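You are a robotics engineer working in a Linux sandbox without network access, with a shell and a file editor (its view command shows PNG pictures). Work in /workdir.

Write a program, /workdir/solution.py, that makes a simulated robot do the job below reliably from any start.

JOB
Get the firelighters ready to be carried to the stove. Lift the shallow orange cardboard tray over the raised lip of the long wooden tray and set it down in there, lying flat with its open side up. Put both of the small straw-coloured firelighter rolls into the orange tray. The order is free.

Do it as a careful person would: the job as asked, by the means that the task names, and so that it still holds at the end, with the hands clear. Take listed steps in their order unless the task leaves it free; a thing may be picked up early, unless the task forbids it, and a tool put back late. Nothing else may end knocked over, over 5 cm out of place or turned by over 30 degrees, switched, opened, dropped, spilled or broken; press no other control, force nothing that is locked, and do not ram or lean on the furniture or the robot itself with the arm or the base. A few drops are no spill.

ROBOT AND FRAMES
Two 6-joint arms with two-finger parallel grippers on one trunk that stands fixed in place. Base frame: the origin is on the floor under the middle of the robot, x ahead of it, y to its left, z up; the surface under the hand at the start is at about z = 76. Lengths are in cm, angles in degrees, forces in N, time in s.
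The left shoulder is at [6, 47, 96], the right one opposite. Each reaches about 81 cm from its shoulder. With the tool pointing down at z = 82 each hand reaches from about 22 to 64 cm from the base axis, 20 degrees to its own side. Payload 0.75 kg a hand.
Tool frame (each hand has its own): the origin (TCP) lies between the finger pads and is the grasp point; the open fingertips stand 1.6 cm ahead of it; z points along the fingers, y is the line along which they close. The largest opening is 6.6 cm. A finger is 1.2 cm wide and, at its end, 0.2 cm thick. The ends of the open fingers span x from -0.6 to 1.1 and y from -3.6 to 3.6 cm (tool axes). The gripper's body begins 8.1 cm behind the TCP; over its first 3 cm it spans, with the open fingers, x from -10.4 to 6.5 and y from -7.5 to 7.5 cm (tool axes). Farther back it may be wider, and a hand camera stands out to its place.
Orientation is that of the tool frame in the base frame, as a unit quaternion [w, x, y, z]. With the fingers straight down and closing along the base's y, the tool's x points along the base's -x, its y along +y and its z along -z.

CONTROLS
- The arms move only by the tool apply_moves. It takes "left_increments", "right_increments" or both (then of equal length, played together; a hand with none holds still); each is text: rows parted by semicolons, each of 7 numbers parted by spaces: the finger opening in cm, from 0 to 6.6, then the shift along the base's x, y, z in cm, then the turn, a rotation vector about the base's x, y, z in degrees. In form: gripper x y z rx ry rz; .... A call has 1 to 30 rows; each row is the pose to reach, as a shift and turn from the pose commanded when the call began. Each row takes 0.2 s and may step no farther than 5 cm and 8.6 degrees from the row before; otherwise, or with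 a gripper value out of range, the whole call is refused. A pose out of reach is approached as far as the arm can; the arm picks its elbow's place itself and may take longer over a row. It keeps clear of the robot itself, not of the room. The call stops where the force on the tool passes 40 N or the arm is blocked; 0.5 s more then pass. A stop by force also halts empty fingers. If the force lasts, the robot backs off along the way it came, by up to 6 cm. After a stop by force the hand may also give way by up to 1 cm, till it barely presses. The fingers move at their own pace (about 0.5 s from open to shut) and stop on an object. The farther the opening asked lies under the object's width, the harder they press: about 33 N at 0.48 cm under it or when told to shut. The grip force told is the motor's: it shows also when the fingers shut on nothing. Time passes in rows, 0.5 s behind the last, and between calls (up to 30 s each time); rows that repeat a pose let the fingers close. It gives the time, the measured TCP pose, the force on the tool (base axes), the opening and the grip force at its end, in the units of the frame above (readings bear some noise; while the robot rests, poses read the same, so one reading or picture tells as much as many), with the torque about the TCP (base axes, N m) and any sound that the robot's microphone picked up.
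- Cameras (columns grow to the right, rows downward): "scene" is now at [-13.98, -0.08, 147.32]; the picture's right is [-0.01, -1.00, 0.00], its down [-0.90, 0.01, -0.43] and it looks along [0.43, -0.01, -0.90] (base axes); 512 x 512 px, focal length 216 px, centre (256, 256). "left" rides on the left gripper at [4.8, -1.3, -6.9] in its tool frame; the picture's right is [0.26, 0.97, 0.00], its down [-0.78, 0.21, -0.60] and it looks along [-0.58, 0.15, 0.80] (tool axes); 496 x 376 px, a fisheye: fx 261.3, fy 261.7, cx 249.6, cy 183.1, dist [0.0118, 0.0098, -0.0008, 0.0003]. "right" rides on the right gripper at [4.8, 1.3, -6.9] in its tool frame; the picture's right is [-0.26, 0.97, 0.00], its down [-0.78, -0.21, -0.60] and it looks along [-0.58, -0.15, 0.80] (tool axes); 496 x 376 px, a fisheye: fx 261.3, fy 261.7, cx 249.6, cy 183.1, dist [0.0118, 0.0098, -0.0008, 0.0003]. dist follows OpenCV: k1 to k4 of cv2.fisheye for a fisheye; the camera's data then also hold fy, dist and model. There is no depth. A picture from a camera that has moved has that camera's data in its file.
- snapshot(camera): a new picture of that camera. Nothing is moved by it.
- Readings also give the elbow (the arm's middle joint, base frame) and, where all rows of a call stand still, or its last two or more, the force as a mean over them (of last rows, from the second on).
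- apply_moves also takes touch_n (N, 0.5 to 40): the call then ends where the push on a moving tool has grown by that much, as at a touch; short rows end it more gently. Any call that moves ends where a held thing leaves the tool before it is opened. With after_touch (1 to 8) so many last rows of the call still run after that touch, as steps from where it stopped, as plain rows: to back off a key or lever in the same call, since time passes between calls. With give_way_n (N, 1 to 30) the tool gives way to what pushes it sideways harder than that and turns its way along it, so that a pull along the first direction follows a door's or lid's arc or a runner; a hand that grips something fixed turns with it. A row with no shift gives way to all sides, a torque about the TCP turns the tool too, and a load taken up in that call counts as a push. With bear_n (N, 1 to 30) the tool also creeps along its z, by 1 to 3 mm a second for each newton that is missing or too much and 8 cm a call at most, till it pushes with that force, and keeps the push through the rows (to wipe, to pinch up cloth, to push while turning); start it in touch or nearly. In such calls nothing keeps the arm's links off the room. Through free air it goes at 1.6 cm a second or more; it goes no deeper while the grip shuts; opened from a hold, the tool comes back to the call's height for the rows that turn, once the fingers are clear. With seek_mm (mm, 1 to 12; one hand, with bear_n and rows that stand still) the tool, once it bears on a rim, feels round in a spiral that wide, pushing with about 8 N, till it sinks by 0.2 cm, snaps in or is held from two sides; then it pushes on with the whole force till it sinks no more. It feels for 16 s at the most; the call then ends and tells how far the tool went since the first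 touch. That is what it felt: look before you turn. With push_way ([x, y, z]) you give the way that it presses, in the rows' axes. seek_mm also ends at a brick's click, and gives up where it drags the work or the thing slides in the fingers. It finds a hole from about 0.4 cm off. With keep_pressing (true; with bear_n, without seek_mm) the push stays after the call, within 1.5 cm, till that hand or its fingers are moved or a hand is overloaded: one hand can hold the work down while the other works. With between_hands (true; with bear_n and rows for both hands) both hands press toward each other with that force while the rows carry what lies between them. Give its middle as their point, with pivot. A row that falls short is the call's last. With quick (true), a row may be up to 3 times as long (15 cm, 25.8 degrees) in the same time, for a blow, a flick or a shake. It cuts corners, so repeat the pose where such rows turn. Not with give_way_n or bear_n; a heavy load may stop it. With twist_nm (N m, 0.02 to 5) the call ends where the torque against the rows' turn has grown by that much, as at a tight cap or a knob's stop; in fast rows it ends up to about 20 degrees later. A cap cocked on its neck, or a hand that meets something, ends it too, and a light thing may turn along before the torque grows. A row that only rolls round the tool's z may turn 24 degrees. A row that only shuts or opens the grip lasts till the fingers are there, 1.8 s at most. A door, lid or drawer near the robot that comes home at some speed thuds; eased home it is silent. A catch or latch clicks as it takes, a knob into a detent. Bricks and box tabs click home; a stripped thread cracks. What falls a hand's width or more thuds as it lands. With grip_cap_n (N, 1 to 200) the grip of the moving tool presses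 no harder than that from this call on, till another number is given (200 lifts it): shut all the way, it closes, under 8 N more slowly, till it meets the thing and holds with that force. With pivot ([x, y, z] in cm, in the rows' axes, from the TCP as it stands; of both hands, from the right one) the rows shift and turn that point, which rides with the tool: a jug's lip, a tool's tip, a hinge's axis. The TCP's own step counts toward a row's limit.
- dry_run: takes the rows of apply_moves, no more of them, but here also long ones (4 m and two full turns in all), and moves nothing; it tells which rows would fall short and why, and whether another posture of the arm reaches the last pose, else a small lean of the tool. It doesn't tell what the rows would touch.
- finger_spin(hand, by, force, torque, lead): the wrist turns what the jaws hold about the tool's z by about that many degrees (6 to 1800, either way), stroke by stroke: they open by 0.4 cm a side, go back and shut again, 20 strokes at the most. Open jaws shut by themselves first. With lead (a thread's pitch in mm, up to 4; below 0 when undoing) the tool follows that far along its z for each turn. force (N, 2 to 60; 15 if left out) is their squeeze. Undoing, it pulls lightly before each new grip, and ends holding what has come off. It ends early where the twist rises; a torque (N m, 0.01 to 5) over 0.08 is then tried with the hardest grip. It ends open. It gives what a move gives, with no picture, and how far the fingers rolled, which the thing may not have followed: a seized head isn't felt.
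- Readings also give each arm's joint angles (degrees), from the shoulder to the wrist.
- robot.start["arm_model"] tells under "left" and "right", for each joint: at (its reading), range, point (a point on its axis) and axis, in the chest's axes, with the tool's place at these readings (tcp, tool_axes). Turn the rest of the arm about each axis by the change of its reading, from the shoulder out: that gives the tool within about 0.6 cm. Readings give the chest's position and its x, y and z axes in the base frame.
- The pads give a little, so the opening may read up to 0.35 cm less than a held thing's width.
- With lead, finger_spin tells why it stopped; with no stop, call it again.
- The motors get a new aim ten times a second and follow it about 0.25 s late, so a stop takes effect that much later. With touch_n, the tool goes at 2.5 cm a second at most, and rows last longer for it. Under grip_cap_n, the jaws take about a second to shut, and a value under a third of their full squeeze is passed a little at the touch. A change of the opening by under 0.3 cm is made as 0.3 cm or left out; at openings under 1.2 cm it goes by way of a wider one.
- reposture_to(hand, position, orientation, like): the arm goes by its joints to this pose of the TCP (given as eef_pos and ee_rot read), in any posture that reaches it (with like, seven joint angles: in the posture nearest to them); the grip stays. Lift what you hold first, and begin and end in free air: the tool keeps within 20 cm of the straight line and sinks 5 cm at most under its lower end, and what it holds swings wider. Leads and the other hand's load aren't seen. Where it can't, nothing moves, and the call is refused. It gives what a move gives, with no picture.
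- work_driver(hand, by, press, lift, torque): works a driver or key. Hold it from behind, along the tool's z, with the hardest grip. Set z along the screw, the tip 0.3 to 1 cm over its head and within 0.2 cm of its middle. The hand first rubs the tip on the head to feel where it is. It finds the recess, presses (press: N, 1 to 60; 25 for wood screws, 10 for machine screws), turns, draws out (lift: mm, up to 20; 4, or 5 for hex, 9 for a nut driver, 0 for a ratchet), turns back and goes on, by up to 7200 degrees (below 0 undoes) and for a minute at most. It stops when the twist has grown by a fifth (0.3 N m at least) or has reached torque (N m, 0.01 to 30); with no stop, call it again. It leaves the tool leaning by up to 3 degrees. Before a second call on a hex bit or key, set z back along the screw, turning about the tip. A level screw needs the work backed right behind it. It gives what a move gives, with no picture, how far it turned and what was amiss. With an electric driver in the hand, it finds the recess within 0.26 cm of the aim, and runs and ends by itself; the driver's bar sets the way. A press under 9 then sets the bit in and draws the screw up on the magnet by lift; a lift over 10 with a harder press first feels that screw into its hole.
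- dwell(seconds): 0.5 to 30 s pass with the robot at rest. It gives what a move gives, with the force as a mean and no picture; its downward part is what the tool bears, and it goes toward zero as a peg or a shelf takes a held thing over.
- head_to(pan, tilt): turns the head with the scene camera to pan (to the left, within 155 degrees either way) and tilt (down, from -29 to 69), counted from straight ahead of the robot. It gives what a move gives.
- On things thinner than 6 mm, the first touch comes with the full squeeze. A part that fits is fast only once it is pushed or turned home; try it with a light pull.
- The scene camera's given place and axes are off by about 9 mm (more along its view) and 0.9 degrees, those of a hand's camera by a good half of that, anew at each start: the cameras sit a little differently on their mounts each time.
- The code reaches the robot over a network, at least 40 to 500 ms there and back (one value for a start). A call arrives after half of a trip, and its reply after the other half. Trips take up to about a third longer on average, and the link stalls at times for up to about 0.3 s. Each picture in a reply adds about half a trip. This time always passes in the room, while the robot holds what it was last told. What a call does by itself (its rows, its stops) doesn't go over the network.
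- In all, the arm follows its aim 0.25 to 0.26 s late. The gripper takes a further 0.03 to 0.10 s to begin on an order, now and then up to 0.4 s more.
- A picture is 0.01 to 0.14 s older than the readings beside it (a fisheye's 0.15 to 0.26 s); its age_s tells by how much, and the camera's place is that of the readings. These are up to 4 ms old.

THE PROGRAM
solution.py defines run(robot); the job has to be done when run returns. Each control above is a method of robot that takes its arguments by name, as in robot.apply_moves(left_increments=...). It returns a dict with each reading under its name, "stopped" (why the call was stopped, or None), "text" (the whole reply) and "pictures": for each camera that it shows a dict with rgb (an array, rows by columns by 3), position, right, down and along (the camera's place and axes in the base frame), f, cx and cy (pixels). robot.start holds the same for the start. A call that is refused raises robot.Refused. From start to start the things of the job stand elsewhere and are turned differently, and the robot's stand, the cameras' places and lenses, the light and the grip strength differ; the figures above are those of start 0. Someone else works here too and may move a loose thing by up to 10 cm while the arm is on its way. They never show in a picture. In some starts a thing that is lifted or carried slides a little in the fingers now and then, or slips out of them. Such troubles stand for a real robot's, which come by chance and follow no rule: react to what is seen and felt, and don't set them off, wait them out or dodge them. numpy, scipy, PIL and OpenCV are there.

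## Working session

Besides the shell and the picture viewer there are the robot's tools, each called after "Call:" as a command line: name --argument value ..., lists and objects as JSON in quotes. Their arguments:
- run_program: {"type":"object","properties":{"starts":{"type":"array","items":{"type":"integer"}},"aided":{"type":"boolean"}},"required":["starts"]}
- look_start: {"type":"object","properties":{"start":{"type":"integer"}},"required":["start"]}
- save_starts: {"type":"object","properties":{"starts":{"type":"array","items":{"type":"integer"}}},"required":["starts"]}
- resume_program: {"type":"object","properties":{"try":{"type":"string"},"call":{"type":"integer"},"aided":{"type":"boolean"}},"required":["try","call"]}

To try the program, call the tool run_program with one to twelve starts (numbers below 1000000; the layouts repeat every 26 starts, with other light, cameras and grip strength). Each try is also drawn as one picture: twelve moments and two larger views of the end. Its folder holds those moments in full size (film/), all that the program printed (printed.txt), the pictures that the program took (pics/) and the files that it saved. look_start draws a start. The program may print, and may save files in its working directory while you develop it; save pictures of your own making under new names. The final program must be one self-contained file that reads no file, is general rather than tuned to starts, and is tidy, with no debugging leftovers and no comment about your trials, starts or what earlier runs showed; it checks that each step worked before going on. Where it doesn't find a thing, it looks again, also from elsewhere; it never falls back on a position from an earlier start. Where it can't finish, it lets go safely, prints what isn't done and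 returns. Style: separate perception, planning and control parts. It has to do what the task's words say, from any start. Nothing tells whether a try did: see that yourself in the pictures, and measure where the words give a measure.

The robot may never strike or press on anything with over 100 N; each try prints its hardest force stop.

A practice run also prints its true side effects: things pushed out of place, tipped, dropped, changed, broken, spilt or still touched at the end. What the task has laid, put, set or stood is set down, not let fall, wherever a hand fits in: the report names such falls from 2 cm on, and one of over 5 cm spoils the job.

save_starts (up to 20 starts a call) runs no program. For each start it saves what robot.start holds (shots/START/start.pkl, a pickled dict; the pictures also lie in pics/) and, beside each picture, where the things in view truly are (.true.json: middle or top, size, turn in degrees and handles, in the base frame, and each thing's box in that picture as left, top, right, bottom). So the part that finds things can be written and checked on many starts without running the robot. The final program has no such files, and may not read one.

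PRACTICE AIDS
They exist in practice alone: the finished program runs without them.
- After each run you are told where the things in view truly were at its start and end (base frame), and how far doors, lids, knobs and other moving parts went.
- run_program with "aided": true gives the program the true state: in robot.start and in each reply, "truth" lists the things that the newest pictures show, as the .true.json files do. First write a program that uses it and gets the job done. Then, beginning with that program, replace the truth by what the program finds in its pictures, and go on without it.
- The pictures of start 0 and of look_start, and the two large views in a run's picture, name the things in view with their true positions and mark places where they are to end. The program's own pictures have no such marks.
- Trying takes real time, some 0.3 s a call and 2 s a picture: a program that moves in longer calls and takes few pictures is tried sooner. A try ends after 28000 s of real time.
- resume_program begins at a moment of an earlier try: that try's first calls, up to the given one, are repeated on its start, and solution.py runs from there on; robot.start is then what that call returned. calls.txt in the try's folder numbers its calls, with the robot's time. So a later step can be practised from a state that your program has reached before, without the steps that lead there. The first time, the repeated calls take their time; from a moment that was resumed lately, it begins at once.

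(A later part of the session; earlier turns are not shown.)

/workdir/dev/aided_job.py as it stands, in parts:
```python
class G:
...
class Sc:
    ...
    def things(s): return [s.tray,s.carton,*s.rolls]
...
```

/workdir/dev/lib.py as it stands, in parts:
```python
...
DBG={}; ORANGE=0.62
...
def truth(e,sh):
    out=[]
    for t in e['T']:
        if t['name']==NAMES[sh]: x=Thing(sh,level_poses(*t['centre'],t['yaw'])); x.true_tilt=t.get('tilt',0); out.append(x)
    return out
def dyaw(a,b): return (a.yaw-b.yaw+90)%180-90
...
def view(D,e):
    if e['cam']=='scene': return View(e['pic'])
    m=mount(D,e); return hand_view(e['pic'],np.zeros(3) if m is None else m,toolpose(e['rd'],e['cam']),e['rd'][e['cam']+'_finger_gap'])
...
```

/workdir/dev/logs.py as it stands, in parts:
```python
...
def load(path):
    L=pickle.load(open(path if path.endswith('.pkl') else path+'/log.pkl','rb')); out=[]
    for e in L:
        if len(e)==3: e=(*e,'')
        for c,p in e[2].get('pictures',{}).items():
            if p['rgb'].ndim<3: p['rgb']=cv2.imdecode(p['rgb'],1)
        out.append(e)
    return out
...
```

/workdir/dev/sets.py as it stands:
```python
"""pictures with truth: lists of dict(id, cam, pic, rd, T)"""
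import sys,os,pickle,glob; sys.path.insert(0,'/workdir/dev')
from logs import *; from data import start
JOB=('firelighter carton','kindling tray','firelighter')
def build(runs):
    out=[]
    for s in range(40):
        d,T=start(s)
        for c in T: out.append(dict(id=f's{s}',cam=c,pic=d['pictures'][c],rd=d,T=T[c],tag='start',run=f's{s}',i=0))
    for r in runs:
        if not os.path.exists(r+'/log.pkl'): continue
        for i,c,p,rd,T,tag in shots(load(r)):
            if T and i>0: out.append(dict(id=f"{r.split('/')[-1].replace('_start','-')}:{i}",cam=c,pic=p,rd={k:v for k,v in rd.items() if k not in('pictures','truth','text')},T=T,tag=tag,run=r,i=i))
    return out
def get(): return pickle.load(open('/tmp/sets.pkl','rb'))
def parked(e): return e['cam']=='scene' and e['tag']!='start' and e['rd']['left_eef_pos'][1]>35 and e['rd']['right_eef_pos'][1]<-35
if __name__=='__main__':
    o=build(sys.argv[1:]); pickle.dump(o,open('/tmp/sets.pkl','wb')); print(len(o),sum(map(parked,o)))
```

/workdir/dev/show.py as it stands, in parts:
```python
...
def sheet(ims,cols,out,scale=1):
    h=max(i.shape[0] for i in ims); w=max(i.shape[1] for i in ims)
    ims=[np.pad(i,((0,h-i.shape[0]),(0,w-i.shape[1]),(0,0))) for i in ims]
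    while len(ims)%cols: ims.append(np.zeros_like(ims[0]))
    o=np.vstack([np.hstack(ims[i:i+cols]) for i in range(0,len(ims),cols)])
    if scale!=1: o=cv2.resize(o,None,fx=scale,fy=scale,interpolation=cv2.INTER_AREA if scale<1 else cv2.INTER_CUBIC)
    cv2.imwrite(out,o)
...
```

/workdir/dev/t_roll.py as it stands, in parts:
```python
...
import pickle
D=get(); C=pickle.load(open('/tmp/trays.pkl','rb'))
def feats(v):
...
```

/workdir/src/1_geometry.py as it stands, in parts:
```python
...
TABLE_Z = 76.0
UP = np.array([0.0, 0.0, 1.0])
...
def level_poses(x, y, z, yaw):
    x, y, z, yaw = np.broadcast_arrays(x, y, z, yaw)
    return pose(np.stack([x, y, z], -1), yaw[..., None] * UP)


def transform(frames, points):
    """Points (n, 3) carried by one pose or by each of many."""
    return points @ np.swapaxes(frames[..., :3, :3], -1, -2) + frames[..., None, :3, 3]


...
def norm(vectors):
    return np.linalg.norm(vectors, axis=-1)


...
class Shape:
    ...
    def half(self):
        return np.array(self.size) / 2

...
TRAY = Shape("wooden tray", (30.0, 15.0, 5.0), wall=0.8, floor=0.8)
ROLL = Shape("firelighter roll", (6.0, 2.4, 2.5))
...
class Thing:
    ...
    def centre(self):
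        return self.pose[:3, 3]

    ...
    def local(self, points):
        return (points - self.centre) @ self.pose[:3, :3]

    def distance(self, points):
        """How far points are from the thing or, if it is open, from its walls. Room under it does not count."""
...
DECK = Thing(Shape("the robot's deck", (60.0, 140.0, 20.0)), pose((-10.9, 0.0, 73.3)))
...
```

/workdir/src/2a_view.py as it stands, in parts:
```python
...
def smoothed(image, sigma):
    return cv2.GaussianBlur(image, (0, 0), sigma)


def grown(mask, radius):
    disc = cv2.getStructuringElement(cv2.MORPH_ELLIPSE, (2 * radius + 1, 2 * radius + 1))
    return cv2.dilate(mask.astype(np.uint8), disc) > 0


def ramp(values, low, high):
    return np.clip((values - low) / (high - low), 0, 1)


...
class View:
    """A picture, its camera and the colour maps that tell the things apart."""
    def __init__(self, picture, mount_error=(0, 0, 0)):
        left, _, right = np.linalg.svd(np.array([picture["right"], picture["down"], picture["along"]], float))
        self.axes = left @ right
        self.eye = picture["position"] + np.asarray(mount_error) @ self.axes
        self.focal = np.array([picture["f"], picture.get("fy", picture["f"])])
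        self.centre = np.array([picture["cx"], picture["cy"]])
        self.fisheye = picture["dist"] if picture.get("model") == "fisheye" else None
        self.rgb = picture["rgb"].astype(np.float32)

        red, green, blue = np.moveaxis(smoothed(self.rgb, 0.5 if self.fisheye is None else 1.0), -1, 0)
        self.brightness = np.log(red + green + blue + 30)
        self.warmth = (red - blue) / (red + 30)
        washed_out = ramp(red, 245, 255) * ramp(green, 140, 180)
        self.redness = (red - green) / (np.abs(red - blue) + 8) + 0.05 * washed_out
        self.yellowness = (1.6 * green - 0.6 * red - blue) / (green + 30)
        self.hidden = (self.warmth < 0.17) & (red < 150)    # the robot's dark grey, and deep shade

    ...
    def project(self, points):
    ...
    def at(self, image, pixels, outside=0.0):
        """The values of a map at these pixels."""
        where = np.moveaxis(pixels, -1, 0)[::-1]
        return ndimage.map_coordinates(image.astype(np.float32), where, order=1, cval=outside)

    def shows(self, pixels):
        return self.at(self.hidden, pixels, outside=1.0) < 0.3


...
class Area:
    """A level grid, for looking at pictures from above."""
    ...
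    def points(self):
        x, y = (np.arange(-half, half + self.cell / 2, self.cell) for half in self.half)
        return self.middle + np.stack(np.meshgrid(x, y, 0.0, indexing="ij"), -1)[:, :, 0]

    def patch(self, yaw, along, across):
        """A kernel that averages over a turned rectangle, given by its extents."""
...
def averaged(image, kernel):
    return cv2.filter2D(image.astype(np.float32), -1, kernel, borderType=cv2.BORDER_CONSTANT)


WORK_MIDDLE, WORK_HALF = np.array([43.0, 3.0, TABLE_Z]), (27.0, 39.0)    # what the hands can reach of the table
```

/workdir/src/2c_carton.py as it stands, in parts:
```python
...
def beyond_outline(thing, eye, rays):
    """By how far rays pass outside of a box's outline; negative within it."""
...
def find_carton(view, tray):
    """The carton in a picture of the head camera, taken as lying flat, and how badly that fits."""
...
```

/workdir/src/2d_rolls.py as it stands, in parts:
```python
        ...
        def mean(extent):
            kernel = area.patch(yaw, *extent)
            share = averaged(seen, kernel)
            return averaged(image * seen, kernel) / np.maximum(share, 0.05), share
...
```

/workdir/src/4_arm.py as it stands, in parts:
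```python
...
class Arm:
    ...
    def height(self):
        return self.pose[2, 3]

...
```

View /workdir/v/a.png

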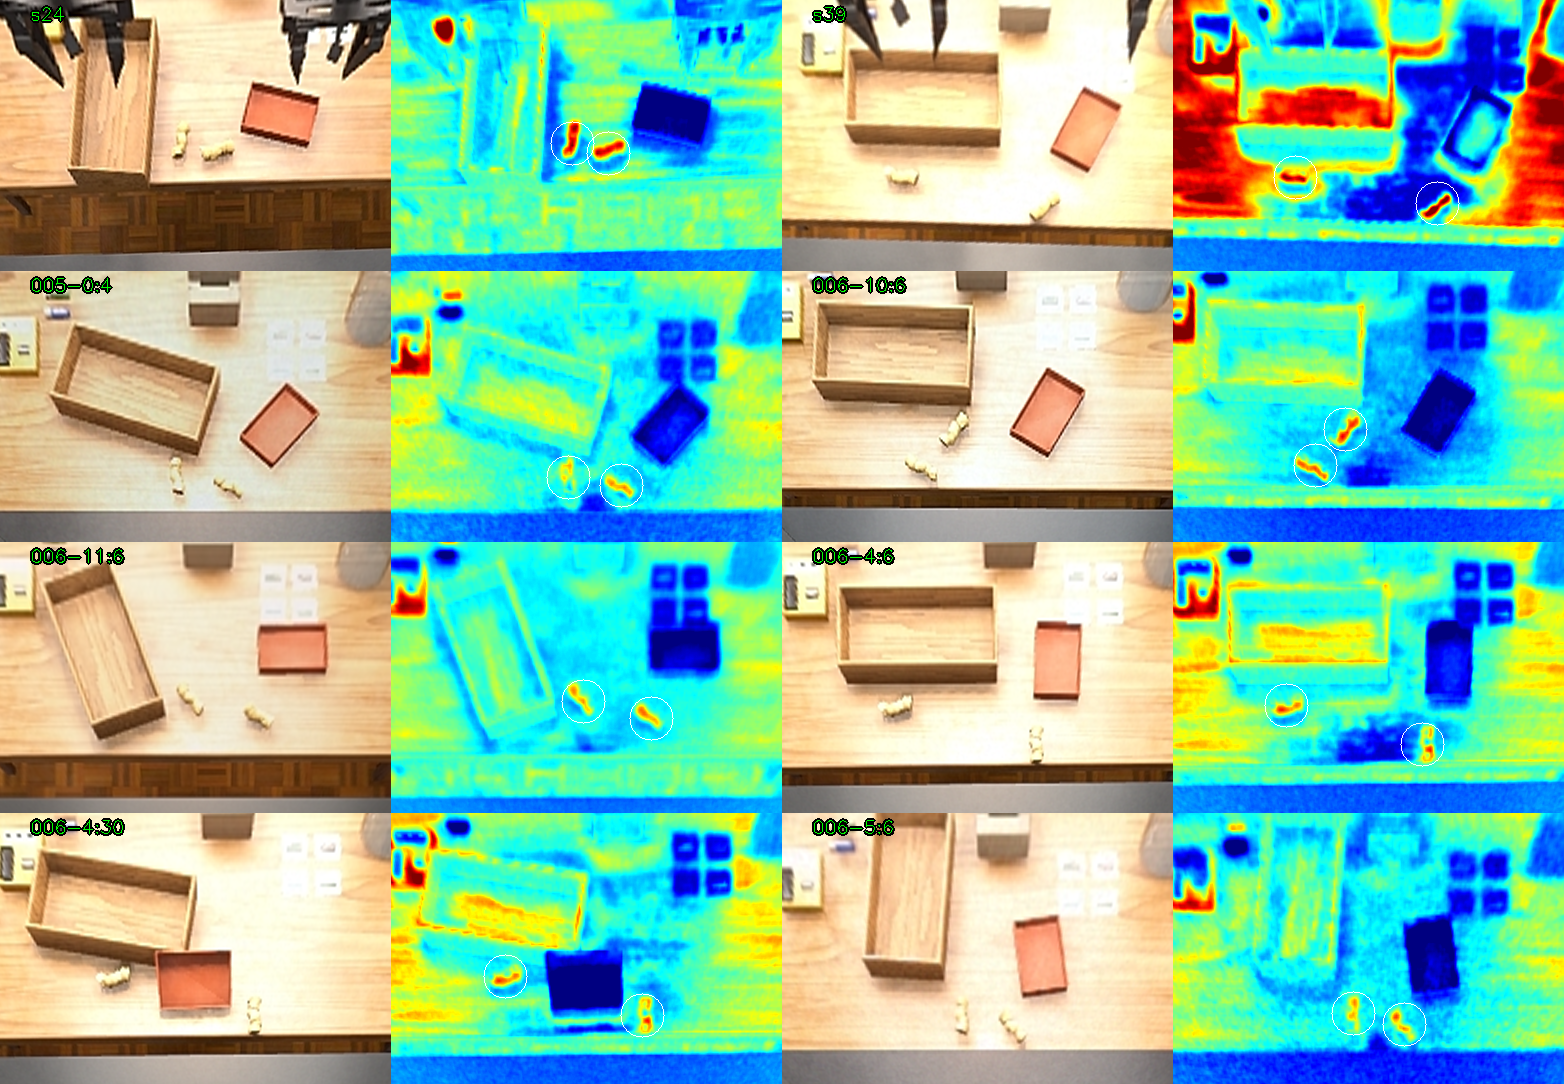

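```bash
cd /workdir/dev && cat > t_roll2.py <<'E'
from lib import *
import pickle
D=get(); C=pickle.load(open('/tmp/trays.pkl','rb')); rows=[]; cnt={}
for e in D:
    if e['id'] not in C or e['cam']!='scene' or e['id'] in('s2','s19'): continue
    cnt[e['run']]=cnt.get(e['run'],0)+1
    v=View(e['pic']); off=C[e['id']][:3,3]-truth(e,TRAY)[0].centre
    r,g,b=np.moveaxis(smoothed(v.rgb,.5),-1,0)
    A=Area(WORK_MIDDLE+1.4*UP,WORK_HALF,0.4); px=v.project(A.points); seen=v.shows(px)
    fa=v.at((1.6*g-.6*r-b)/(g+30),px); fc=v.at((1.5*g-.6*r-b)/255,px); y=(fa+fc)/2
    L=v.at(np.log(g+b+30),px); rough=np.abs(L-smoothed(L,2.5)); warm=v.at(v.warmth,px); red=v.at(v.redness,px); br=v.at(g,px)
    best=np.full(seen.shape,-9.); by=np.zeros(seen.shape); yy=np.where(seen,y,np.median(y))
    for yaw in np.arange(0,180,15):
        s=np.sort([averaged(yy,A.patch(yaw,*x)) for x in ROLL_SIDES],0); sc=averaged(yy,A.patch(yaw,*ROLL_CORE))-(s[-1]+s[-2])/2
        by=np.where(sc>best,yaw,by); best=np.maximum(best,sc)
    T=truth(e,ROLL); P=A.points; got=set()
    for i,j in np.argwhere((best==ndimage.maximum_filter(best,9))&(best>.02)):
        th=Thing(ROLL,level_poses(*P[i,j],by[i,j])); l=np.abs(th.local(P)); core=(l[...,0]<2.6)&(l[...,1]<.9); body=(l[...,0]<3)&(l[...,1]<1.3)
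        ring=(l[...,0]<5.2)&(l[...,1]<3.6)&~((l[...,0]<3.8)&(l[...,1]<2))
        d=[norm((P[i,j]-off-t.centre)[:2]) for t in T]; lab_=1 if d and min(d)<2.5 else 0 if not d or min(d)>4 else -1
        if lab_==1: got.add(np.argmin(d))
        rows.append((e['id'],lab_,(P[i,j]-off)[:2].round(),np.array([best[i,j],rough[body].mean(),np.median(rough[ring]),fa[core].mean(),red[core].mean(),warm[core].mean(),br[core].mean()/255,np.mean(~seen[ring]),np.mean((red[ring]<.15)&(br[ring]<235)),np.mean(fa[ring]>fa[core].mean()-.02),np.mean(red[ring]>ORANGE)]),e['tag']=='start'))
    for k,t in enumerate(T):
        if k not in got: print('missed',e['id'],t.centre)
pickle.dump(rows,open('/tmp/rows.pkl','wb'))
X=np.array([r[3] for r in rows if r[1]==1]); print('score rough ringrough ya red warm bright hid foreign ringyellow ringorange'); np.set_printoptions(precision=3)
for q in(0,2,50,98,100): print(np.percentile(X,q,0))
E
python t_roll2.py; cat > /tmp/a.py <<'E'
import pickle,numpy as np
np.set_printoptions(precision=2,suppress=True,linewidth=200)
rows=pickle.load(open('/tmp/rows.pkl','rb'))
F=[r for r in rows if r[1]==0 and r[3][0]>.04 and r[3][1]>.03]; print(len(F))
F=[r for r in F if r[3][8]<.12 and 0.0<r[3][4]<.46]; print(len(F))
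for r in sorted(F,key=lambda r:-r[3][0])[:28]: print(r[0],r[2],r[3])
E
python /tmp/a.py
```

```text
missed 005-0:147 [46.4 10.4 78.5]
score rough ringrough ya red warm bright hid foreign ringyellow ringorange
[0.043 0.045 0.009 0.077 0.069 0.159 0.524 0.    0.    0.    0.   ]
[0.053 0.058 0.012 0.109 0.127 0.191 0.702 0.    0.    0.    0.   ]
[0.106 0.127 0.026 0.182 0.239 0.311 0.827 0.    0.    0.    0.   ]
[0.203 0.239 0.137 0.233 0.361 0.402 0.937 0.068 0.749 0.188 0.744]
[0.212 0.272 0.148 0.246 0.454 0.432 0.954 0.199 0.836 0.337 0.836]
692
517
s24 [65. 33.] [0.18 0.31 0.22 0.31 0.17 0.42 0.77 0.39 0.   0.   0.  ]
s31 [55. 39.] [0.13 0.07 0.06 0.3  0.07 0.32 0.98 0.   0.04 0.17 0.  ]
s9 [57. 25.] [0.13 0.2  0.16 0.25 0.25 0.37 0.85 0.   0.   0.04 0.  ]
s31 [50. 39.] [0.13 0.17 0.09 0.34 0.17 0.42 0.89 0.   0.02 0.04 0.  ]
s3 [55. 28.] [0.13 0.07 0.09 0.28 0.1  0.31 0.96 0.09 0.07 0.13 0.  ]
s9 [56. 23.] [0.13 0.19 0.17 0.24 0.29 0.39 0.84 0.   0.   0.03 0.  ]
005-3:55 [55. 29.] [0.12 0.09 0.08 0.31 0.18 0.38 0.91 0.11 0.04 0.08 0.  ]
s10 [55. 42.] [0.12 0.22 0.06 0.3  0.2  0.43 0.73 0.   0.09 0.04 0.  ]
006-10:6 [55. 43.] [0.12 0.25 0.09 0.31 0.16 0.42 0.77 0.   0.08 0.06 0.  ]
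s26 [55. 38.] [0.12 0.07 0.09 0.28 0.28 0.42 0.86 0.04 0.   0.1  0.  ]
005-3:4 [55. 29.] [0.12 0.09 0.08 0.3  0.18 0.38 0.88 0.07 0.05 0.08 0.  ]
s34 [49. 41.] [0.12 0.23 0.12 0.31 0.24 0.47 0.68 0.1  0.05 0.23 0.  ]
005-3:55 [50. 29.] [0.12 0.23 0.1  0.33 0.18 0.45 0.79 0.03 0.03 0.09 0.  ]
005-3:4 [51. 27.] [0.12 0.18 0.08 0.3  0.17 0.4  0.85 0.   0.02 0.25 0.  ]
005-3:30 [55. 29.] [0.12 0.09 0.07 0.3  0.19 0.38 0.88 0.06 0.04 0.09 0.  ]
s39 [ 67. -32.] [0.12 0.14 0.08 0.2  0.19 0.28 0.88 0.34 0.01 0.15 0.  ]
005-3:78 [56. 28.] [0.12 0.07 0.08 0.3  0.19 0.38 0.91 0.08 0.04 0.1  0.  ]
s28 [61. 33.] [0.12 0.1  0.18 0.26 0.13 0.32 0.92 0.1  0.1  0.15 0.  ]
s34 [55. 38.] [0.12 0.11 0.09 0.26 0.12 0.31 0.94 0.14 0.06 0.17 0.  ]
005-6:4 [55. 34.] [0.12 0.09 0.07 0.29 0.13 0.34 0.91 0.02 0.06 0.11 0.  ]
s34 [51. 37.] [0.12 0.22 0.06 0.31 0.22 0.44 0.8  0.   0.03 0.2  0.  ]
005-6:102 [55. 34.] [0.12 0.09 0.07 0.29 0.12 0.34 0.91 0.02 0.06 0.12 0.  ]
006-9:154 [55. 23.] [0.11 0.1  0.08 0.28 0.19 0.36 0.93 0.   0.01 0.03 0.  ]
006-9:82 [55. 23.] [0.11 0.1  0.08 0.28 0.19 0.36 0.93 0.   0.   0.03 0.  ]
s6 [55. 34.] [0.11 0.08 0.08 0.29 0.14 0.34 0.92 0.   0.02 0.08 0.  ]
005-6:27 [55. 34.] [0.11 0.07 0.07 0.29 0.12 0.33 0.96 0.02 0.06 0.11 0.  ]
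006-9:106 [55. 24.] [0.11 0.1  0.08 0.28 0.2  0.37 0.92 0.   0.   0.03 0.  ]
005-3:78 [51. 27.] [0.11 0.18 0.08 0.3  0.18 0.4  0.84 0.   0.01 0.28 0.  ]
```

```bash
cd /workdir/dev && python - <<'E'
s=open('t_roll2.py').read()
s=s.replace("    T=truth(e,ROLL); P=A.points; got=set()","""    T=truth(e,ROLL); P=A.points; got=set()
    tr=Thing(TRAY,C[e['id']]); ca,_=find_carton(v,tr); rays=P-v.eye; rays/=norm(rays)[...,None]
    known=beyond_outline(tr,v.eye,rays)<1.2
    if ca: known|=beyond_outline(ca,v.eye,rays)<1.2
    known|=beyond_outline(DECK,v.eye,rays)<1.0
    busy=(smoothed(rough,1.0)>.055)|(~seen)""")
s=s.replace("np.mean(fa[ring]>fa[core].mean()-.02)","np.mean((busy&~known)[ring])").replace("np.mean(~seen[ring])","np.mean(known[core])").replace("np.mean((red[ring]<.15)&(br[ring]<235))","np.mean(~seen[body])")
s=s.replace("(l[...,0]<5.2)&(l[...,1]<3.6)&~((l[...,0]<3.8)&(l[...,1]<2))","(l[...,0]<6)&(l[...,1]<4.4)&~((l[...,0]<4.2)&(l[...,1]<2.6))").replace("hid foreign ringyellow","known hidbody busy")
open('t_roll2.py','w').write(s)
E
python t_roll2.py; cat > /tmp/a.py <<'E'
import pickle,numpy as np
np.set_printoptions(precision=2,suppress=True,linewidth=200)
rows=pickle.load(open('/tmp/rows.pkl','rb'))
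ok=lambda x:x[0]>.035 and x[1]>.035 and .04<x[4]<.48 and x[9]<.3 and x[8]<.1 and x[3]>.07
F=[r for r in rows if r[1]==0 and ok(r[3])]; print(len(F))
for r in sorted(F,key=lambda r:-r[3][0])[:24]: print(r[0],r[2],r[3])
print('true'); 
for r in sorted([r for r in rows if r[1]==1],key=lambda r:-r[3][9])[:4]+sorted([r for r in rows if r[1]==1],key=lambda r:r[3][0])[:5]+sorted([r for r in rows if r[1]==1],key=lambda r:r[3][3])[:4]: print(r[0],r[2],r[3])
E
python /tmp/a.py
```

```text
missed 005-0:147 [46.4 10.4 78.5]
score rough ringrough ya red warm bright known hidbody busy ringorange
[0.043 0.045 0.008 0.077 0.069 0.159 0.524 0.    0.    0.    0.   ]
[0.053 0.058 0.009 0.109 0.127 0.191 0.702 0.    0.    0.    0.   ]
[0.106 0.127 0.024 0.182 0.239 0.311 0.827 0.    0.    0.045 0.   ]
[0.203 0.239 0.142 0.233 0.361 0.402 0.937 1.    0.    0.387 0.659]
[0.212 0.272 0.161 0.246 0.454 0.432 0.954 1.    0.01  0.425 0.727]
286
s10 [55. 42.] [0.12 0.22 0.05 0.3  0.2  0.43 0.73 0.   0.   0.22 0.  ]
006-9:154 [55. 23.] [0.11 0.1  0.08 0.28 0.19 0.36 0.93 0.91 0.   0.22 0.  ]
006-9:82 [55. 23.] [0.11 0.1  0.08 0.28 0.19 0.36 0.93 0.95 0.   0.21 0.  ]
006-9:106 [55. 24.] [0.11 0.1  0.08 0.28 0.2  0.37 0.92 0.95 0.   0.21 0.  ]
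006-9:42 [55. 23.] [0.11 0.1  0.09 0.28 0.2  0.37 0.92 0.89 0.   0.22 0.  ]
006-9:66 [55. 23.] [0.11 0.1  0.08 0.28 0.2  0.36 0.92 0.95 0.   0.21 0.  ]
s18 [56. 40.] [0.11 0.14 0.07 0.21 0.34 0.44 0.71 0.   0.   0.12 0.  ]
006-9:17 [56. 24.] [0.11 0.12 0.07 0.26 0.25 0.39 0.86 1.   0.   0.18 0.  ]
006-9:130 [55. 24.] [0.11 0.1  0.08 0.28 0.2  0.36 0.92 0.95 0.   0.21 0.  ]
006-4:93 [52. 14.] [0.1  0.24 0.11 0.14 0.24 0.29 0.76 1.   0.   0.   0.4 ]
006-9:6 [56. 24.] [0.1  0.12 0.08 0.25 0.26 0.39 0.86 1.   0.   0.2  0.  ]
006-9:17 [58. 26.] [0.1  0.1  0.07 0.26 0.17 0.33 0.92 0.31 0.   0.24 0.  ]
006-11:6 [59. 38.] [0.09 0.23 0.04 0.29 0.27 0.48 0.65 0.   0.   0.25 0.  ]
s34 [64. 30.] [0.09 0.25 0.07 0.2  0.07 0.27 0.57 0.25 0.04 0.24 0.03]
s36 [ 54. -35.] [0.09 0.04 0.03 0.19 0.37 0.43 0.73 0.   0.   0.2  0.  ]
s39 [55. 37.] [0.08 0.16 0.02 0.33 0.24 0.51 0.72 0.   0.   0.28 0.  ]
s18 [61. 41.] [0.08 0.12 0.07 0.18 0.3  0.35 0.8  0.   0.   0.23 0.09]
005-3:78 [64. 21.] [0.08 0.16 0.02 0.2  0.18 0.29 0.66 0.   0.   0.16 0.03]
s32 [49. 37.] [0.08 0.27 0.04 0.26 0.31 0.51 0.58 0.   0.   0.25 0.  ]
005-3:4 [64. 22.] [0.08 0.16 0.01 0.19 0.2  0.29 0.61 0.   0.   0.16 0.03]
005-3:30 [64. 22.] [0.08 0.16 0.02 0.18 0.17 0.27 0.67 0.   0.   0.16 0.03]
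s32 [52. 31.] [0.08 0.1  0.06 0.23 0.25 0.37 0.85 0.37 0.   0.27 0.  ]
005-3:55 [64. 21.] [0.08 0.15 0.02 0.18 0.2  0.27 0.69 0.   0.   0.13 0.02]
s18 [ 53. -35.] [0.08 0.05 0.02 0.17 0.41 0.44 0.69 0.   0.   0.21 0.  ]
true
006-4:30 [ 28. -11.] [0.06 0.09 0.04 0.15 0.13 0.19 0.94 0.   0.   0.43 0.04]
006-4:44 [ 28. -11.] [0.06 0.09 0.04 0.15 0.13 0.19 0.94 0.   0.   0.42 0.01]
006-4:30 [ 26. -11.] [0.06 0.18 0.07 0.15 0.2  0.25 0.82 0.   0.   0.42 0.  ]
006-4:6 [ 28. -11.] [0.06 0.09 0.02 0.15 0.13 0.19 0.94 0.   0.   0.39 0.  ]
005-0:147 [47. 16.] [0.04 0.19 0.11 0.09 0.45 0.43 0.52 1.   0.   0.   0.26]
006-4:30 [ 30. -11.] [0.04 0.05 0.01 0.13 0.11 0.16 0.95 0.   0.   0.24 0.01]
005-0:75 [28.  8.] [0.05 0.07 0.01 0.15 0.14 0.2  0.83 0.   0.   0.04 0.  ]
005-0:101 [29.  8.] [0.05 0.06 0.01 0.15 0.15 0.21 0.83 0.   0.   0.07 0.  ]
005-0:4 [29.  8.] [0.05 0.08 0.04 0.14 0.24 0.25 0.76 0.12 0.   0.11 0.  ]
005-0:124 [52. 15.] [0.1  0.19 0.14 0.08 0.37 0.29 0.73 1.   0.   0.   0.52]
005-0:147 [51. 15.] [0.11 0.19 0.14 0.09 0.35 0.29 0.73 1.   0.   0.   0.43]
005-0:147 [47. 16.] [0.04 0.19 0.11 0.09 0.45 0.43 0.52 1.   0.   0.   0.26]
005-7:78 [45.  5.] [0.12 0.2  0.11 0.1  0.35 0.33 0.79 1.   0.   0.   0.53]
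```

```bash
cd /workdir && python - <<'E'
p='src/2a_view.py'; s=open(p).read()
s=s.replace("self.yellowness = (1.6 * green - 0.6 * red - blue) / (green + 30)","self.yellowness = (1.55 * green - 0.6 * red - blue) * (0.5 / (green + 30) + 0.5 / 255)")
s=s.replace("self.brightness = np.log(red + green + blue + 30)","self.brightness = np.log(red + green + blue + 30)\n        self.shading = np.log(green + blue + 30)")
open(p,'w').write(s)
E
cat > src/2d_rolls.py <<'E'


# ======================================================================================
# Perception: the rolls
# ======================================================================================

ROLL_CORE = ((-2.6, 2.6), (-0.75, 0.75))
ROLL_SIDES = [((-2.6, 2.6), (1.7, 2.7)), ((-2.6, 2.6), (-2.7, -1.7)),
              ((3.6, 4.6), (-1.0, 1.0)), ((-4.6, -3.6), (-1.0, 1.0))]


class Overhead:
    """A picture redrawn from above at one height."""

    def __init__(self, view, area):
        self.view, self.area, self.points = view, area, area.points
        self.pixels = view.project(self.points)
        self.seen = view.shows(self.pixels)
        self.yellowness = self.map(view.yellowness)
        shading = self.map(view.shading)
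        self.roughness = np.abs(shading - smoothed(shading, 1.0 / area.cell))

    def map(self, image):
        return self.view.at(image, self.pixels)

    def covered_by(self, thing, margin):
        rays = self.points - self.view.eye
        return beyond_outline(thing, self.view.eye, rays / norm(rays)[..., None]) < margin

    def yellow_spots(self, yaws, least):
        """Roll-sized spots that are yellower than what lies round them, as (contrast, roll)."""
        if not self.seen.any():
            return []
        yellowness = np.where(self.seen, self.yellowness, np.median(self.yellowness[self.seen]))
        contrasts = []
        for yaw in yaws:
            sides = np.sort([averaged(yellowness, self.area.patch(yaw, *side)) for side in ROLL_SIDES], axis=0)
            contrasts.append(averaged(yellowness, self.area.patch(yaw, *ROLL_CORE)) - sides[2:].mean(0))
        contrast, turn = np.max(contrasts, axis=0), np.argmax(contrasts, axis=0)
        peaks = (contrast == ndimage.maximum_filter(contrast, int(3.2 / self.area.cell) | 1)) & (contrast > least)
        return [(contrast[i, j], Thing(ROLL, level_poses(*self.points[i, j], yaws[turn[i, j]]))) for i, j in np.argwhere(peaks)]

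    def within(self, roll, half_length, half_width):
        return np.all(np.abs(roll.local(self.points)[..., :2]) < (half_length, half_width), axis=-1)


def likely_rolls(view, area, known):
    """What looks like a roll from afar, as (likeness, roll) with the best first: yellowish, lumpy and on its own."""
    top = Overhead(view, area)
    explained = np.any([top.covered_by(thing, 1.0) for thing in known], axis=0)
    busy = ((smoothed(top.roughness, 0.4 / area.cell) > 0.055) | ~top.seen) & ~explained
    redness = top.map(view.redness)
    found = []
    for contrast, roll in top.yellow_spots(np.arange(0, 180, 15), 0.025):
        core, body = top.within(roll, 2.6, 0.9), top.within(roll, 3.0, 1.3)
        ring = top.within(roll, 6.0, 4.4) & ~top.within(roll, 4.2, 2.6)
        DBG.setdefault('f',{})[id(roll)]=np.array([contrast,top.roughness[body].mean(),busy[ring].mean(),np.percentile(top.yellowness[core],80),redness[core].mean(),np.percentile(redness[core],10),top.seen[body].mean(),explained[core].mean()])
        likeness = (min(contrast, 0.09) * ramp(top.roughness[body].mean(), 0.025, 0.07)
                    * (1 - 0.7 * ramp(busy[ring].mean(), 0.1, 0.45))
                    * (1 - 0.8 * ramp(np.percentile(top.yellowness[core], 80), 0.2, 0.28))
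                    * (1 - ramp(redness[core].mean(), 0.36, 0.52))
                    * ramp(np.percentile(redness[core], 10), -0.15, 0.0)
                    * ramp(top.seen[body].mean(), 0.6, 0.95))
        found.append((likeness, roll))
    return apart(sorted(found, key=lambda spot: -spot[0]))


def apart(spots):
    """Of spots that overlap, the first."""
    kept = []
    for likeness, roll in spots:
        axis = transform(roll.pose, np.linspace((-2, 0, 0), (2, 0, 0), 5))
        if all(other.distance(axis).min() > 0.3 for _, other in kept):
            kept.append((likeness, roll))
    return kept
E
cat > dev/t_roll.py <<'E'
from lib import *
import pickle
D=get(); C=pickle.load(open('/tmp/trays.pkl','rb')); R=[]; bad=[]
for e in D:
    if e['id'] not in C or e['cam']!='scene' or e['id'] in('s2','s19'): continue
    v=View(e['pic']); tr=Thing(TRAY,C[e['id']]); off=tr.centre-truth(e,TRAY)[0].centre; ca,_=find_carton(v,tr)
    DBG['f']={}; cs=likely_rolls(v,Area(WORK_MIDDLE+1.4*UP,WORK_HALF,0.4),[tr,DECK]+([ca] if ca else []))
    T=truth(e,ROLL)
    tt=[max([(s,r) for s,r in cs if norm((r.centre-off-t.centre)[:2])<2.5],default=(0,None),key=lambda x:x[0]) for t in T]
    fa=[(s,r) for s,r in cs if all(norm((r.centre-off-t.centre)[:2])>2.5 for t in T)][0]
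    if not T: continue
    w=min(tt,key=lambda x:x[0]); R.append((w[0],fa[0],max(abs(dyaw(r,t)) for (s,r),t in zip(tt,T) if r)))
    if w[0]<fa[0]*1.15: bad.append((w[0]/fa[0],e['id'],'T %.3f'%w[0],w[1] and DBG['f'][id(w[1])],'F %.3f'%fa[0],(fa[1].centre-off)[:2].round(),DBG['f'][id(fa[1])]))
R=np.array(R); print(len(R),np.percentile(R*100,[0,5,50,95,100],0)); print('contrast rough busy y80 red red10 seen expl')
for b in sorted(bad,key=lambda b:b[0])[:20]: print(*b[1:])
E
cd dev; python t_roll.py
```

```text
90 [[   0.      1.42  100.  ]
 [   2.75    2.04  200.  ]
 [   7.32    3.36 1000.  ]
 [   9.      5.51 3000.  ]
 [   9.      7.91 3400.  ]]
contrast rough busy y80 red red10 seen expl
s17 T 0.000 [ 0.1   0.16  0.25  0.18  0.07 -0.2   1.    0.  ] F 0.025 [58. 13.] [0.03 0.16 0.24 0.1  0.36 0.22 1.   1.  ]
005-0:147 T 0.000 None F 0.064 [50. 10.] [0.11 0.23 0.   0.09 0.41 0.23 1.   1.  ]
006-4:30 T 0.019 [0.06 0.09 0.44 0.14 0.13 0.06 1.   0.  ] F 0.044 [55.  3.] [0.04 0.17 0.02 0.1  0.3  0.08 1.   1.  ]
006-4:44 T 0.020 [0.06 0.09 0.44 0.14 0.13 0.06 1.   0.  ] F 0.045 [56.  3.] [0.04 0.17 0.02 0.1  0.3  0.1  1.   1.  ]
s39 T 0.036 [0.16 0.1  0.34 0.22 0.17 0.05 1.   0.  ] F 0.072 [57. -1.] [0.07 0.15 0.11 0.17 0.2  0.07 1.   1.  ]
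006-4:68 T 0.027 [0.06 0.09 0.39 0.14 0.13 0.06 1.   0.  ] F 0.048 [56.  3.] [0.05 0.17 0.02 0.1  0.3  0.08 1.   1.  ]
006-4:6 T 0.028 [0.06 0.09 0.39 0.14 0.13 0.06 1.   0.  ] F 0.038 [60. 25.] [0.05 0.13 0.2  0.13 0.3  0.16 1.   1.  ]
s36 T 0.035 [0.07 0.15 0.37 0.16 0.19 0.07 1.   0.  ] F 0.047 [58. 40.] [0.07 0.09 0.24 0.21 0.36 0.29 1.   0.24]
s30 T 0.035 [0.1  0.12 0.36 0.22 0.17 0.06 1.   0.  ] F 0.045 [45. 26.] [0.05 0.17 0.04 0.14 0.33 0.16 1.   1.  ]
s18 T 0.066 [0.1  0.14 0.23 0.14 0.3  0.21 1.   0.  ] F 0.079 [56. 41.] [0.11 0.17 0.12 0.21 0.29 0.17 1.   0.  ]
006-5:6 T 0.030 [0.07 0.05 0.09 0.13 0.22 0.12 1.   0.  ] F 0.034 [65. 31.] [ 0.06  0.08  0.19  0.12  0.15 -0.05  1.    0.  ]
006-10:6 T 0.043 [0.09 0.15 0.36 0.15 0.18 0.06 1.   0.  ] F 0.047 [58.  7.] [0.05 0.23 0.14 0.12 0.31 0.16 1.   1.  ]
006-5:31 T 0.029 [0.06 0.05 0.1  0.13 0.22 0.13 1.   0.  ] F 0.029 [43. 12.] [0.06 0.15 0.04 0.08 0.44 0.36 1.   1.  ]
```

```bash
cd /workdir && python - <<'E'
p='src/2d_rolls.py'; s=open(p).read()
a=s.index('class Overhead'); b=s.index('    def yellow_spots'); c=s.index('    def within(')
over=s[a:b]
spots=s[b:c]
spots='\n'.join(l[4:] if l.startswith('    ') else l for l in spots.split('\n')).replace('self','top')
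within='''def footprint(top, roll, half_length, half_width):
    return np.all(np.abs(roll.local(top.points)[..., :2]) < (half_length, half_width), axis=-1)


'''
s=s[:a]+spots+'\n'+within+s[s.index('def likely_rolls'):]
s=s.replace('top.within(roll,','footprint(top, roll,').replace('top.yellow_spots(np','yellow_spots(top, np').replace('top.yellowness[top.seen]','top.map(top.view.yellowness)[top.seen]')
s=s.replace('''    yellowness = np.where(top.seen, top.yellowness, np.median(top.map(top.view.yellowness)[top.seen]))''','''    yellowness = np.where(top.seen, top.yellowness, np.median(top.yellowness[top.seen]))''')
s=s.replace('''def likely_rolls(view, area, known):''','''def likely_rolls(view, area, tray, carton):''')
s=s.replace('''    explained = np.any([top.covered_by(thing, 1.0) for thing in known], axis=0)
    busy = ((smoothed(top.roughness, 0.4 / area.cell) > 0.055) | ~top.seen) & ~explained
''','''    explained = top.covered_by(tray, 1.0) | top.covered_by(carton, 1.0) | grown(top.off_table(), int(1.5 / area.cell))
    busy = top.busy() & ~explained
    on_rim = tray.distance(top.lifted_to(tray.centre[2] + TRAY.half[2])) < 0.5
''')
s=s.replace('''                    * ramp(np.percentile(redness[core], 10), -0.15, 0.0)
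''','''                    * (1 - 0.8 * ramp(on_rim[core].mean(), 0.25, 0.6))
''').replace('np.percentile(redness[core],10)','on_rim[core].mean()')
open(p,'w').write(s)
p='src/2a_view.py'; s=open(p).read()
s=s.replace('WORK_MIDDLE, WORK_HALF =',over.rstrip()+'''

    def lifted_to(self, z):
        """Where the lines of sight to the grid pass another height."""
        eye = self.view.eye
        return eye + (self.points - eye) * (z - eye[2]) / (self.area.middle[2] - eye[2])

    def busy(self):
        """Where there is anything but plain wood."""
        return (smoothed(self.roughness, 0.4 / self.area.cell) > 0.055) | ~self.seen

    def dark(self):
        """Where it is darker than the lit table top."""
        return (self.shading < np.percentile(self.shading, 70) - 0.42) | ~self.seen

    def off_table(self):
        """The floor and the robot's deck in front of the table's edge."""
        return np.logical_and.accumulate(ndimage.binary_closing(self.dark(), np.ones((3, 3)), border_value=1), axis=0)


WORK_MIDDLE, WORK_HALF =''')
s=s.replace('''        shading = self.map(view.shading)
        self.roughness = np.abs(shading - smoothed(shading, 1.0 / area.cell))''','''        self.shading = self.map(view.shading)
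        self.roughness = np.abs(self.shading - smoothed(self.shading, 1.0 / area.cell))''')
open(p,'w').write(s)
E
cat > src/2e_ground.py <<'E'


# ======================================================================================
# Perception: free table and other things that stand on it
# ======================================================================================

class Ground:
    """Where the table is bare, and where strange things may rise from it."""
    CELL, TALLEST = 0.5, 18

    def __init__(self, view, things):
        area = Area(WORK_MIDDLE + (6, 0, 0), np.add(WORK_HALF, (8, 8)), self.CELL)
        top = Overhead(view, area)
        self.origin = top.points[0, 0]
        ours = np.any([top.covered_by(thing, 1.6) for thing in things], axis=0)
        off_table = top.off_table()

        warmth = top.map(view.warmth)
        strange = top.busy() | top.dark() | (smoothed(warmth, 3.0) - warmth > 0.06)
        specks = ~ndimage.binary_opening(strange, np.ones((2, 2)))
        self.bare = ndimage.distance_transform_edt((specks | ours) & ~off_table) * self.CELL

        sides = ndimage.binary_opening(top.dark() & ~ours & ~off_table, np.ones((6, 6)))
        sides = ndimage.binary_closing(sides, np.ones((7, 3)))
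        standing, levels = sides, []
        for height in range(self.TALLEST):
            sight = view.eye + (top.points + height * UP - view.eye) * (view.eye[2] - TABLE_Z) / (view.eye[2] - TABLE_Z - height)
            standing = standing & (self.look_up(sides.astype(float), sight) > 0.5)
            levels.append(ndimage.maximum_filter1d(standing, 17, axis=0, origin=8, mode="constant"))
        solid = np.stack(levels + [np.zeros_like(sides)] * 8, -1)
        self.heights=solid.sum(-1); DBG['top']=top
        self.space = (ndimage.distance_transform_edt(~solid, (self.CELL, self.CELL, 1.0)) if solid.any()
                      else np.full(solid.shape, 99.0))

    def look_up(self, grid, points):
        where = (points - self.origin) / (self.CELL, self.CELL, 1.0)
        return ndimage.map_coordinates(grid, np.moveaxis(where, -1, 0)[:grid.ndim], order=1, mode="nearest")

    def room(self, points):
        """How much bare table there is round these points."""
        return self.look_up(self.bare, points)

    def distance(self, points):
        """How far points are from the tall strange things."""
        return self.look_up(self.space, points)
E
cd dev; sed -i 's/,\[tr,DECK\]+(\[ca\] if ca else \[\]))/,tr,ca or tr)/; s/red10/rim/' t_roll.py; python t_roll.py; cat > t_ground.py <<'E'
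from lib import *
import pickle
D=get(); C=pickle.load(open('/tmp/trays.pkl','rb')); ims=[]; seen=set()
for e in D:
    if not(parked(e) and e['run'] not in seen and e['id'] in C): continue
    seen.add(e['run']); v=View(e['pic']); tr=Thing(TRAY,C[e['id']]); ca,_=find_carton(v,tr)
    cs=likely_rolls(v,Area(WORK_MIDDLE+1.4*UP,WORK_HALF,0.4),tr,ca); t0=time.time(); G=Ground(v,[tr,ca,cs[0][1],cs[1][1]])
    im=cv2.remap(e['pic']['rgb'],DBG['top'].pixels.astype(np.float32),None,cv2.INTER_LINEAR)
    m=np.zeros_like(im); m[...,1]=np.clip(G.bare*50,0,200); m[...,0]=np.clip(G.heights*20,0,255); m[...,2]=(G.heights>0)*90
    ims+=[lab(cv2.resize(x[::-1,::-1],None,fx=1.4,fy=1.4),e['id'] if x is im else '') for x in(im,m)]
print(time.time()-t0); sheet(ims,6,'../v/a.png')
E
python t_ground.py
```

```text
90 [[   0.      1.42  100.  ]
 [   2.81    1.87  200.  ]
 [   7.22    3.67 1000.  ]
 [   9.      6.66 3000.  ]
 [   9.      7.91 3400.  ]]
contrast rough busy y80 red rim seen expl
005-0:147 T 0.000 None F 0.064 [50. 10.] [0.11 0.23 0.   0.09 0.41 0.   1.   1.  ]
s39 T 0.030 [0.16 0.1  0.38 0.22 0.17 0.   1.   0.  ] F 0.071 [ 34. -14.] [0.07 0.07 0.04 0.08 0.22 0.   1.   0.22]
006-4:30 T 0.018 [0.06 0.09 0.45 0.14 0.13 0.   1.   0.  ] F 0.033 [55. 36.] [0.1  0.19 0.35 0.23 0.12 0.02 1.   0.17]
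006-5:6 T 0.030 [0.07 0.05 0.09 0.13 0.22 0.   1.   0.  ] F 0.052 [65. 31.] [0.06 0.08 0.19 0.12 0.15 0.   1.   0.  ]
006-5:31 T 0.029 [0.06 0.05 0.1  0.13 0.22 0.   1.   0.  ] F 0.047 [65. 32.] [0.06 0.08 0.22 0.13 0.13 0.   1.   0.  ]
006-4:44 T 0.019 [0.06 0.09 0.44 0.14 0.13 0.   1.   0.  ] F 0.031 [56. 36.] [0.11 0.18 0.36 0.23 0.1  0.   1.   0.14]
005-0:101 T 0.040 [0.05 0.06 0.09 0.13 0.14 0.   1.   0.  ] F 0.056 [63. 30.] [0.06 0.17 0.12 0.17 0.13 0.25 1.   0.4 ]
005-0:4 T 0.052 [0.05 0.08 0.11 0.12 0.24 0.   1.   0.08] F 0.065 [64. 30.] [0.07 0.13 0.12 0.18 0.05 0.   1.   0.  ]
s18 T 0.066 [0.1  0.14 0.23 0.14 0.3  0.   1.   0.  ] F 0.079 [56. 41.] [0.11 0.17 0.12 0.21 0.29 0.   1.   0.  ]
006-4:68 T 0.027 [0.06 0.09 0.39 0.14 0.13 0.   1.   0.  ] F 0.032 [56. 36.] [0.1  0.18 0.36 0.23 0.1  0.02 1.   0.17]
006-4:6 T 0.027 [0.06 0.09 0.39 0.14 0.13 0.   1.   0.  ] F 0.028 [56. 32.] [0.09 0.17 0.41 0.22 0.16 0.   1.   0.  ]
s21 T 0.041 [0.07 0.08 0.29 0.12 0.25 0.   1.   0.  ] F 0.040 [48. 36.] [0.08 0.31 0.32 0.19 0.37 0.   0.99 0.  ]
005-0:75 T 0.044 [0.05 0.06 0.07 0.13 0.15 0.   1.   0.  ] F 0.042 [63. 30.] [0.05 0.16 0.13 0.17 0.15 0.32 1.   0.49]
005-0:58 T 0.054 [0.05 0.07 0.04 0.13 0.14 0.   1.   0.  ] F 0.047 [63. 30.] [0.06 0.16 0.13 0.17 0.15 0.32 1.   0.49]
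0.0757133960723877
```

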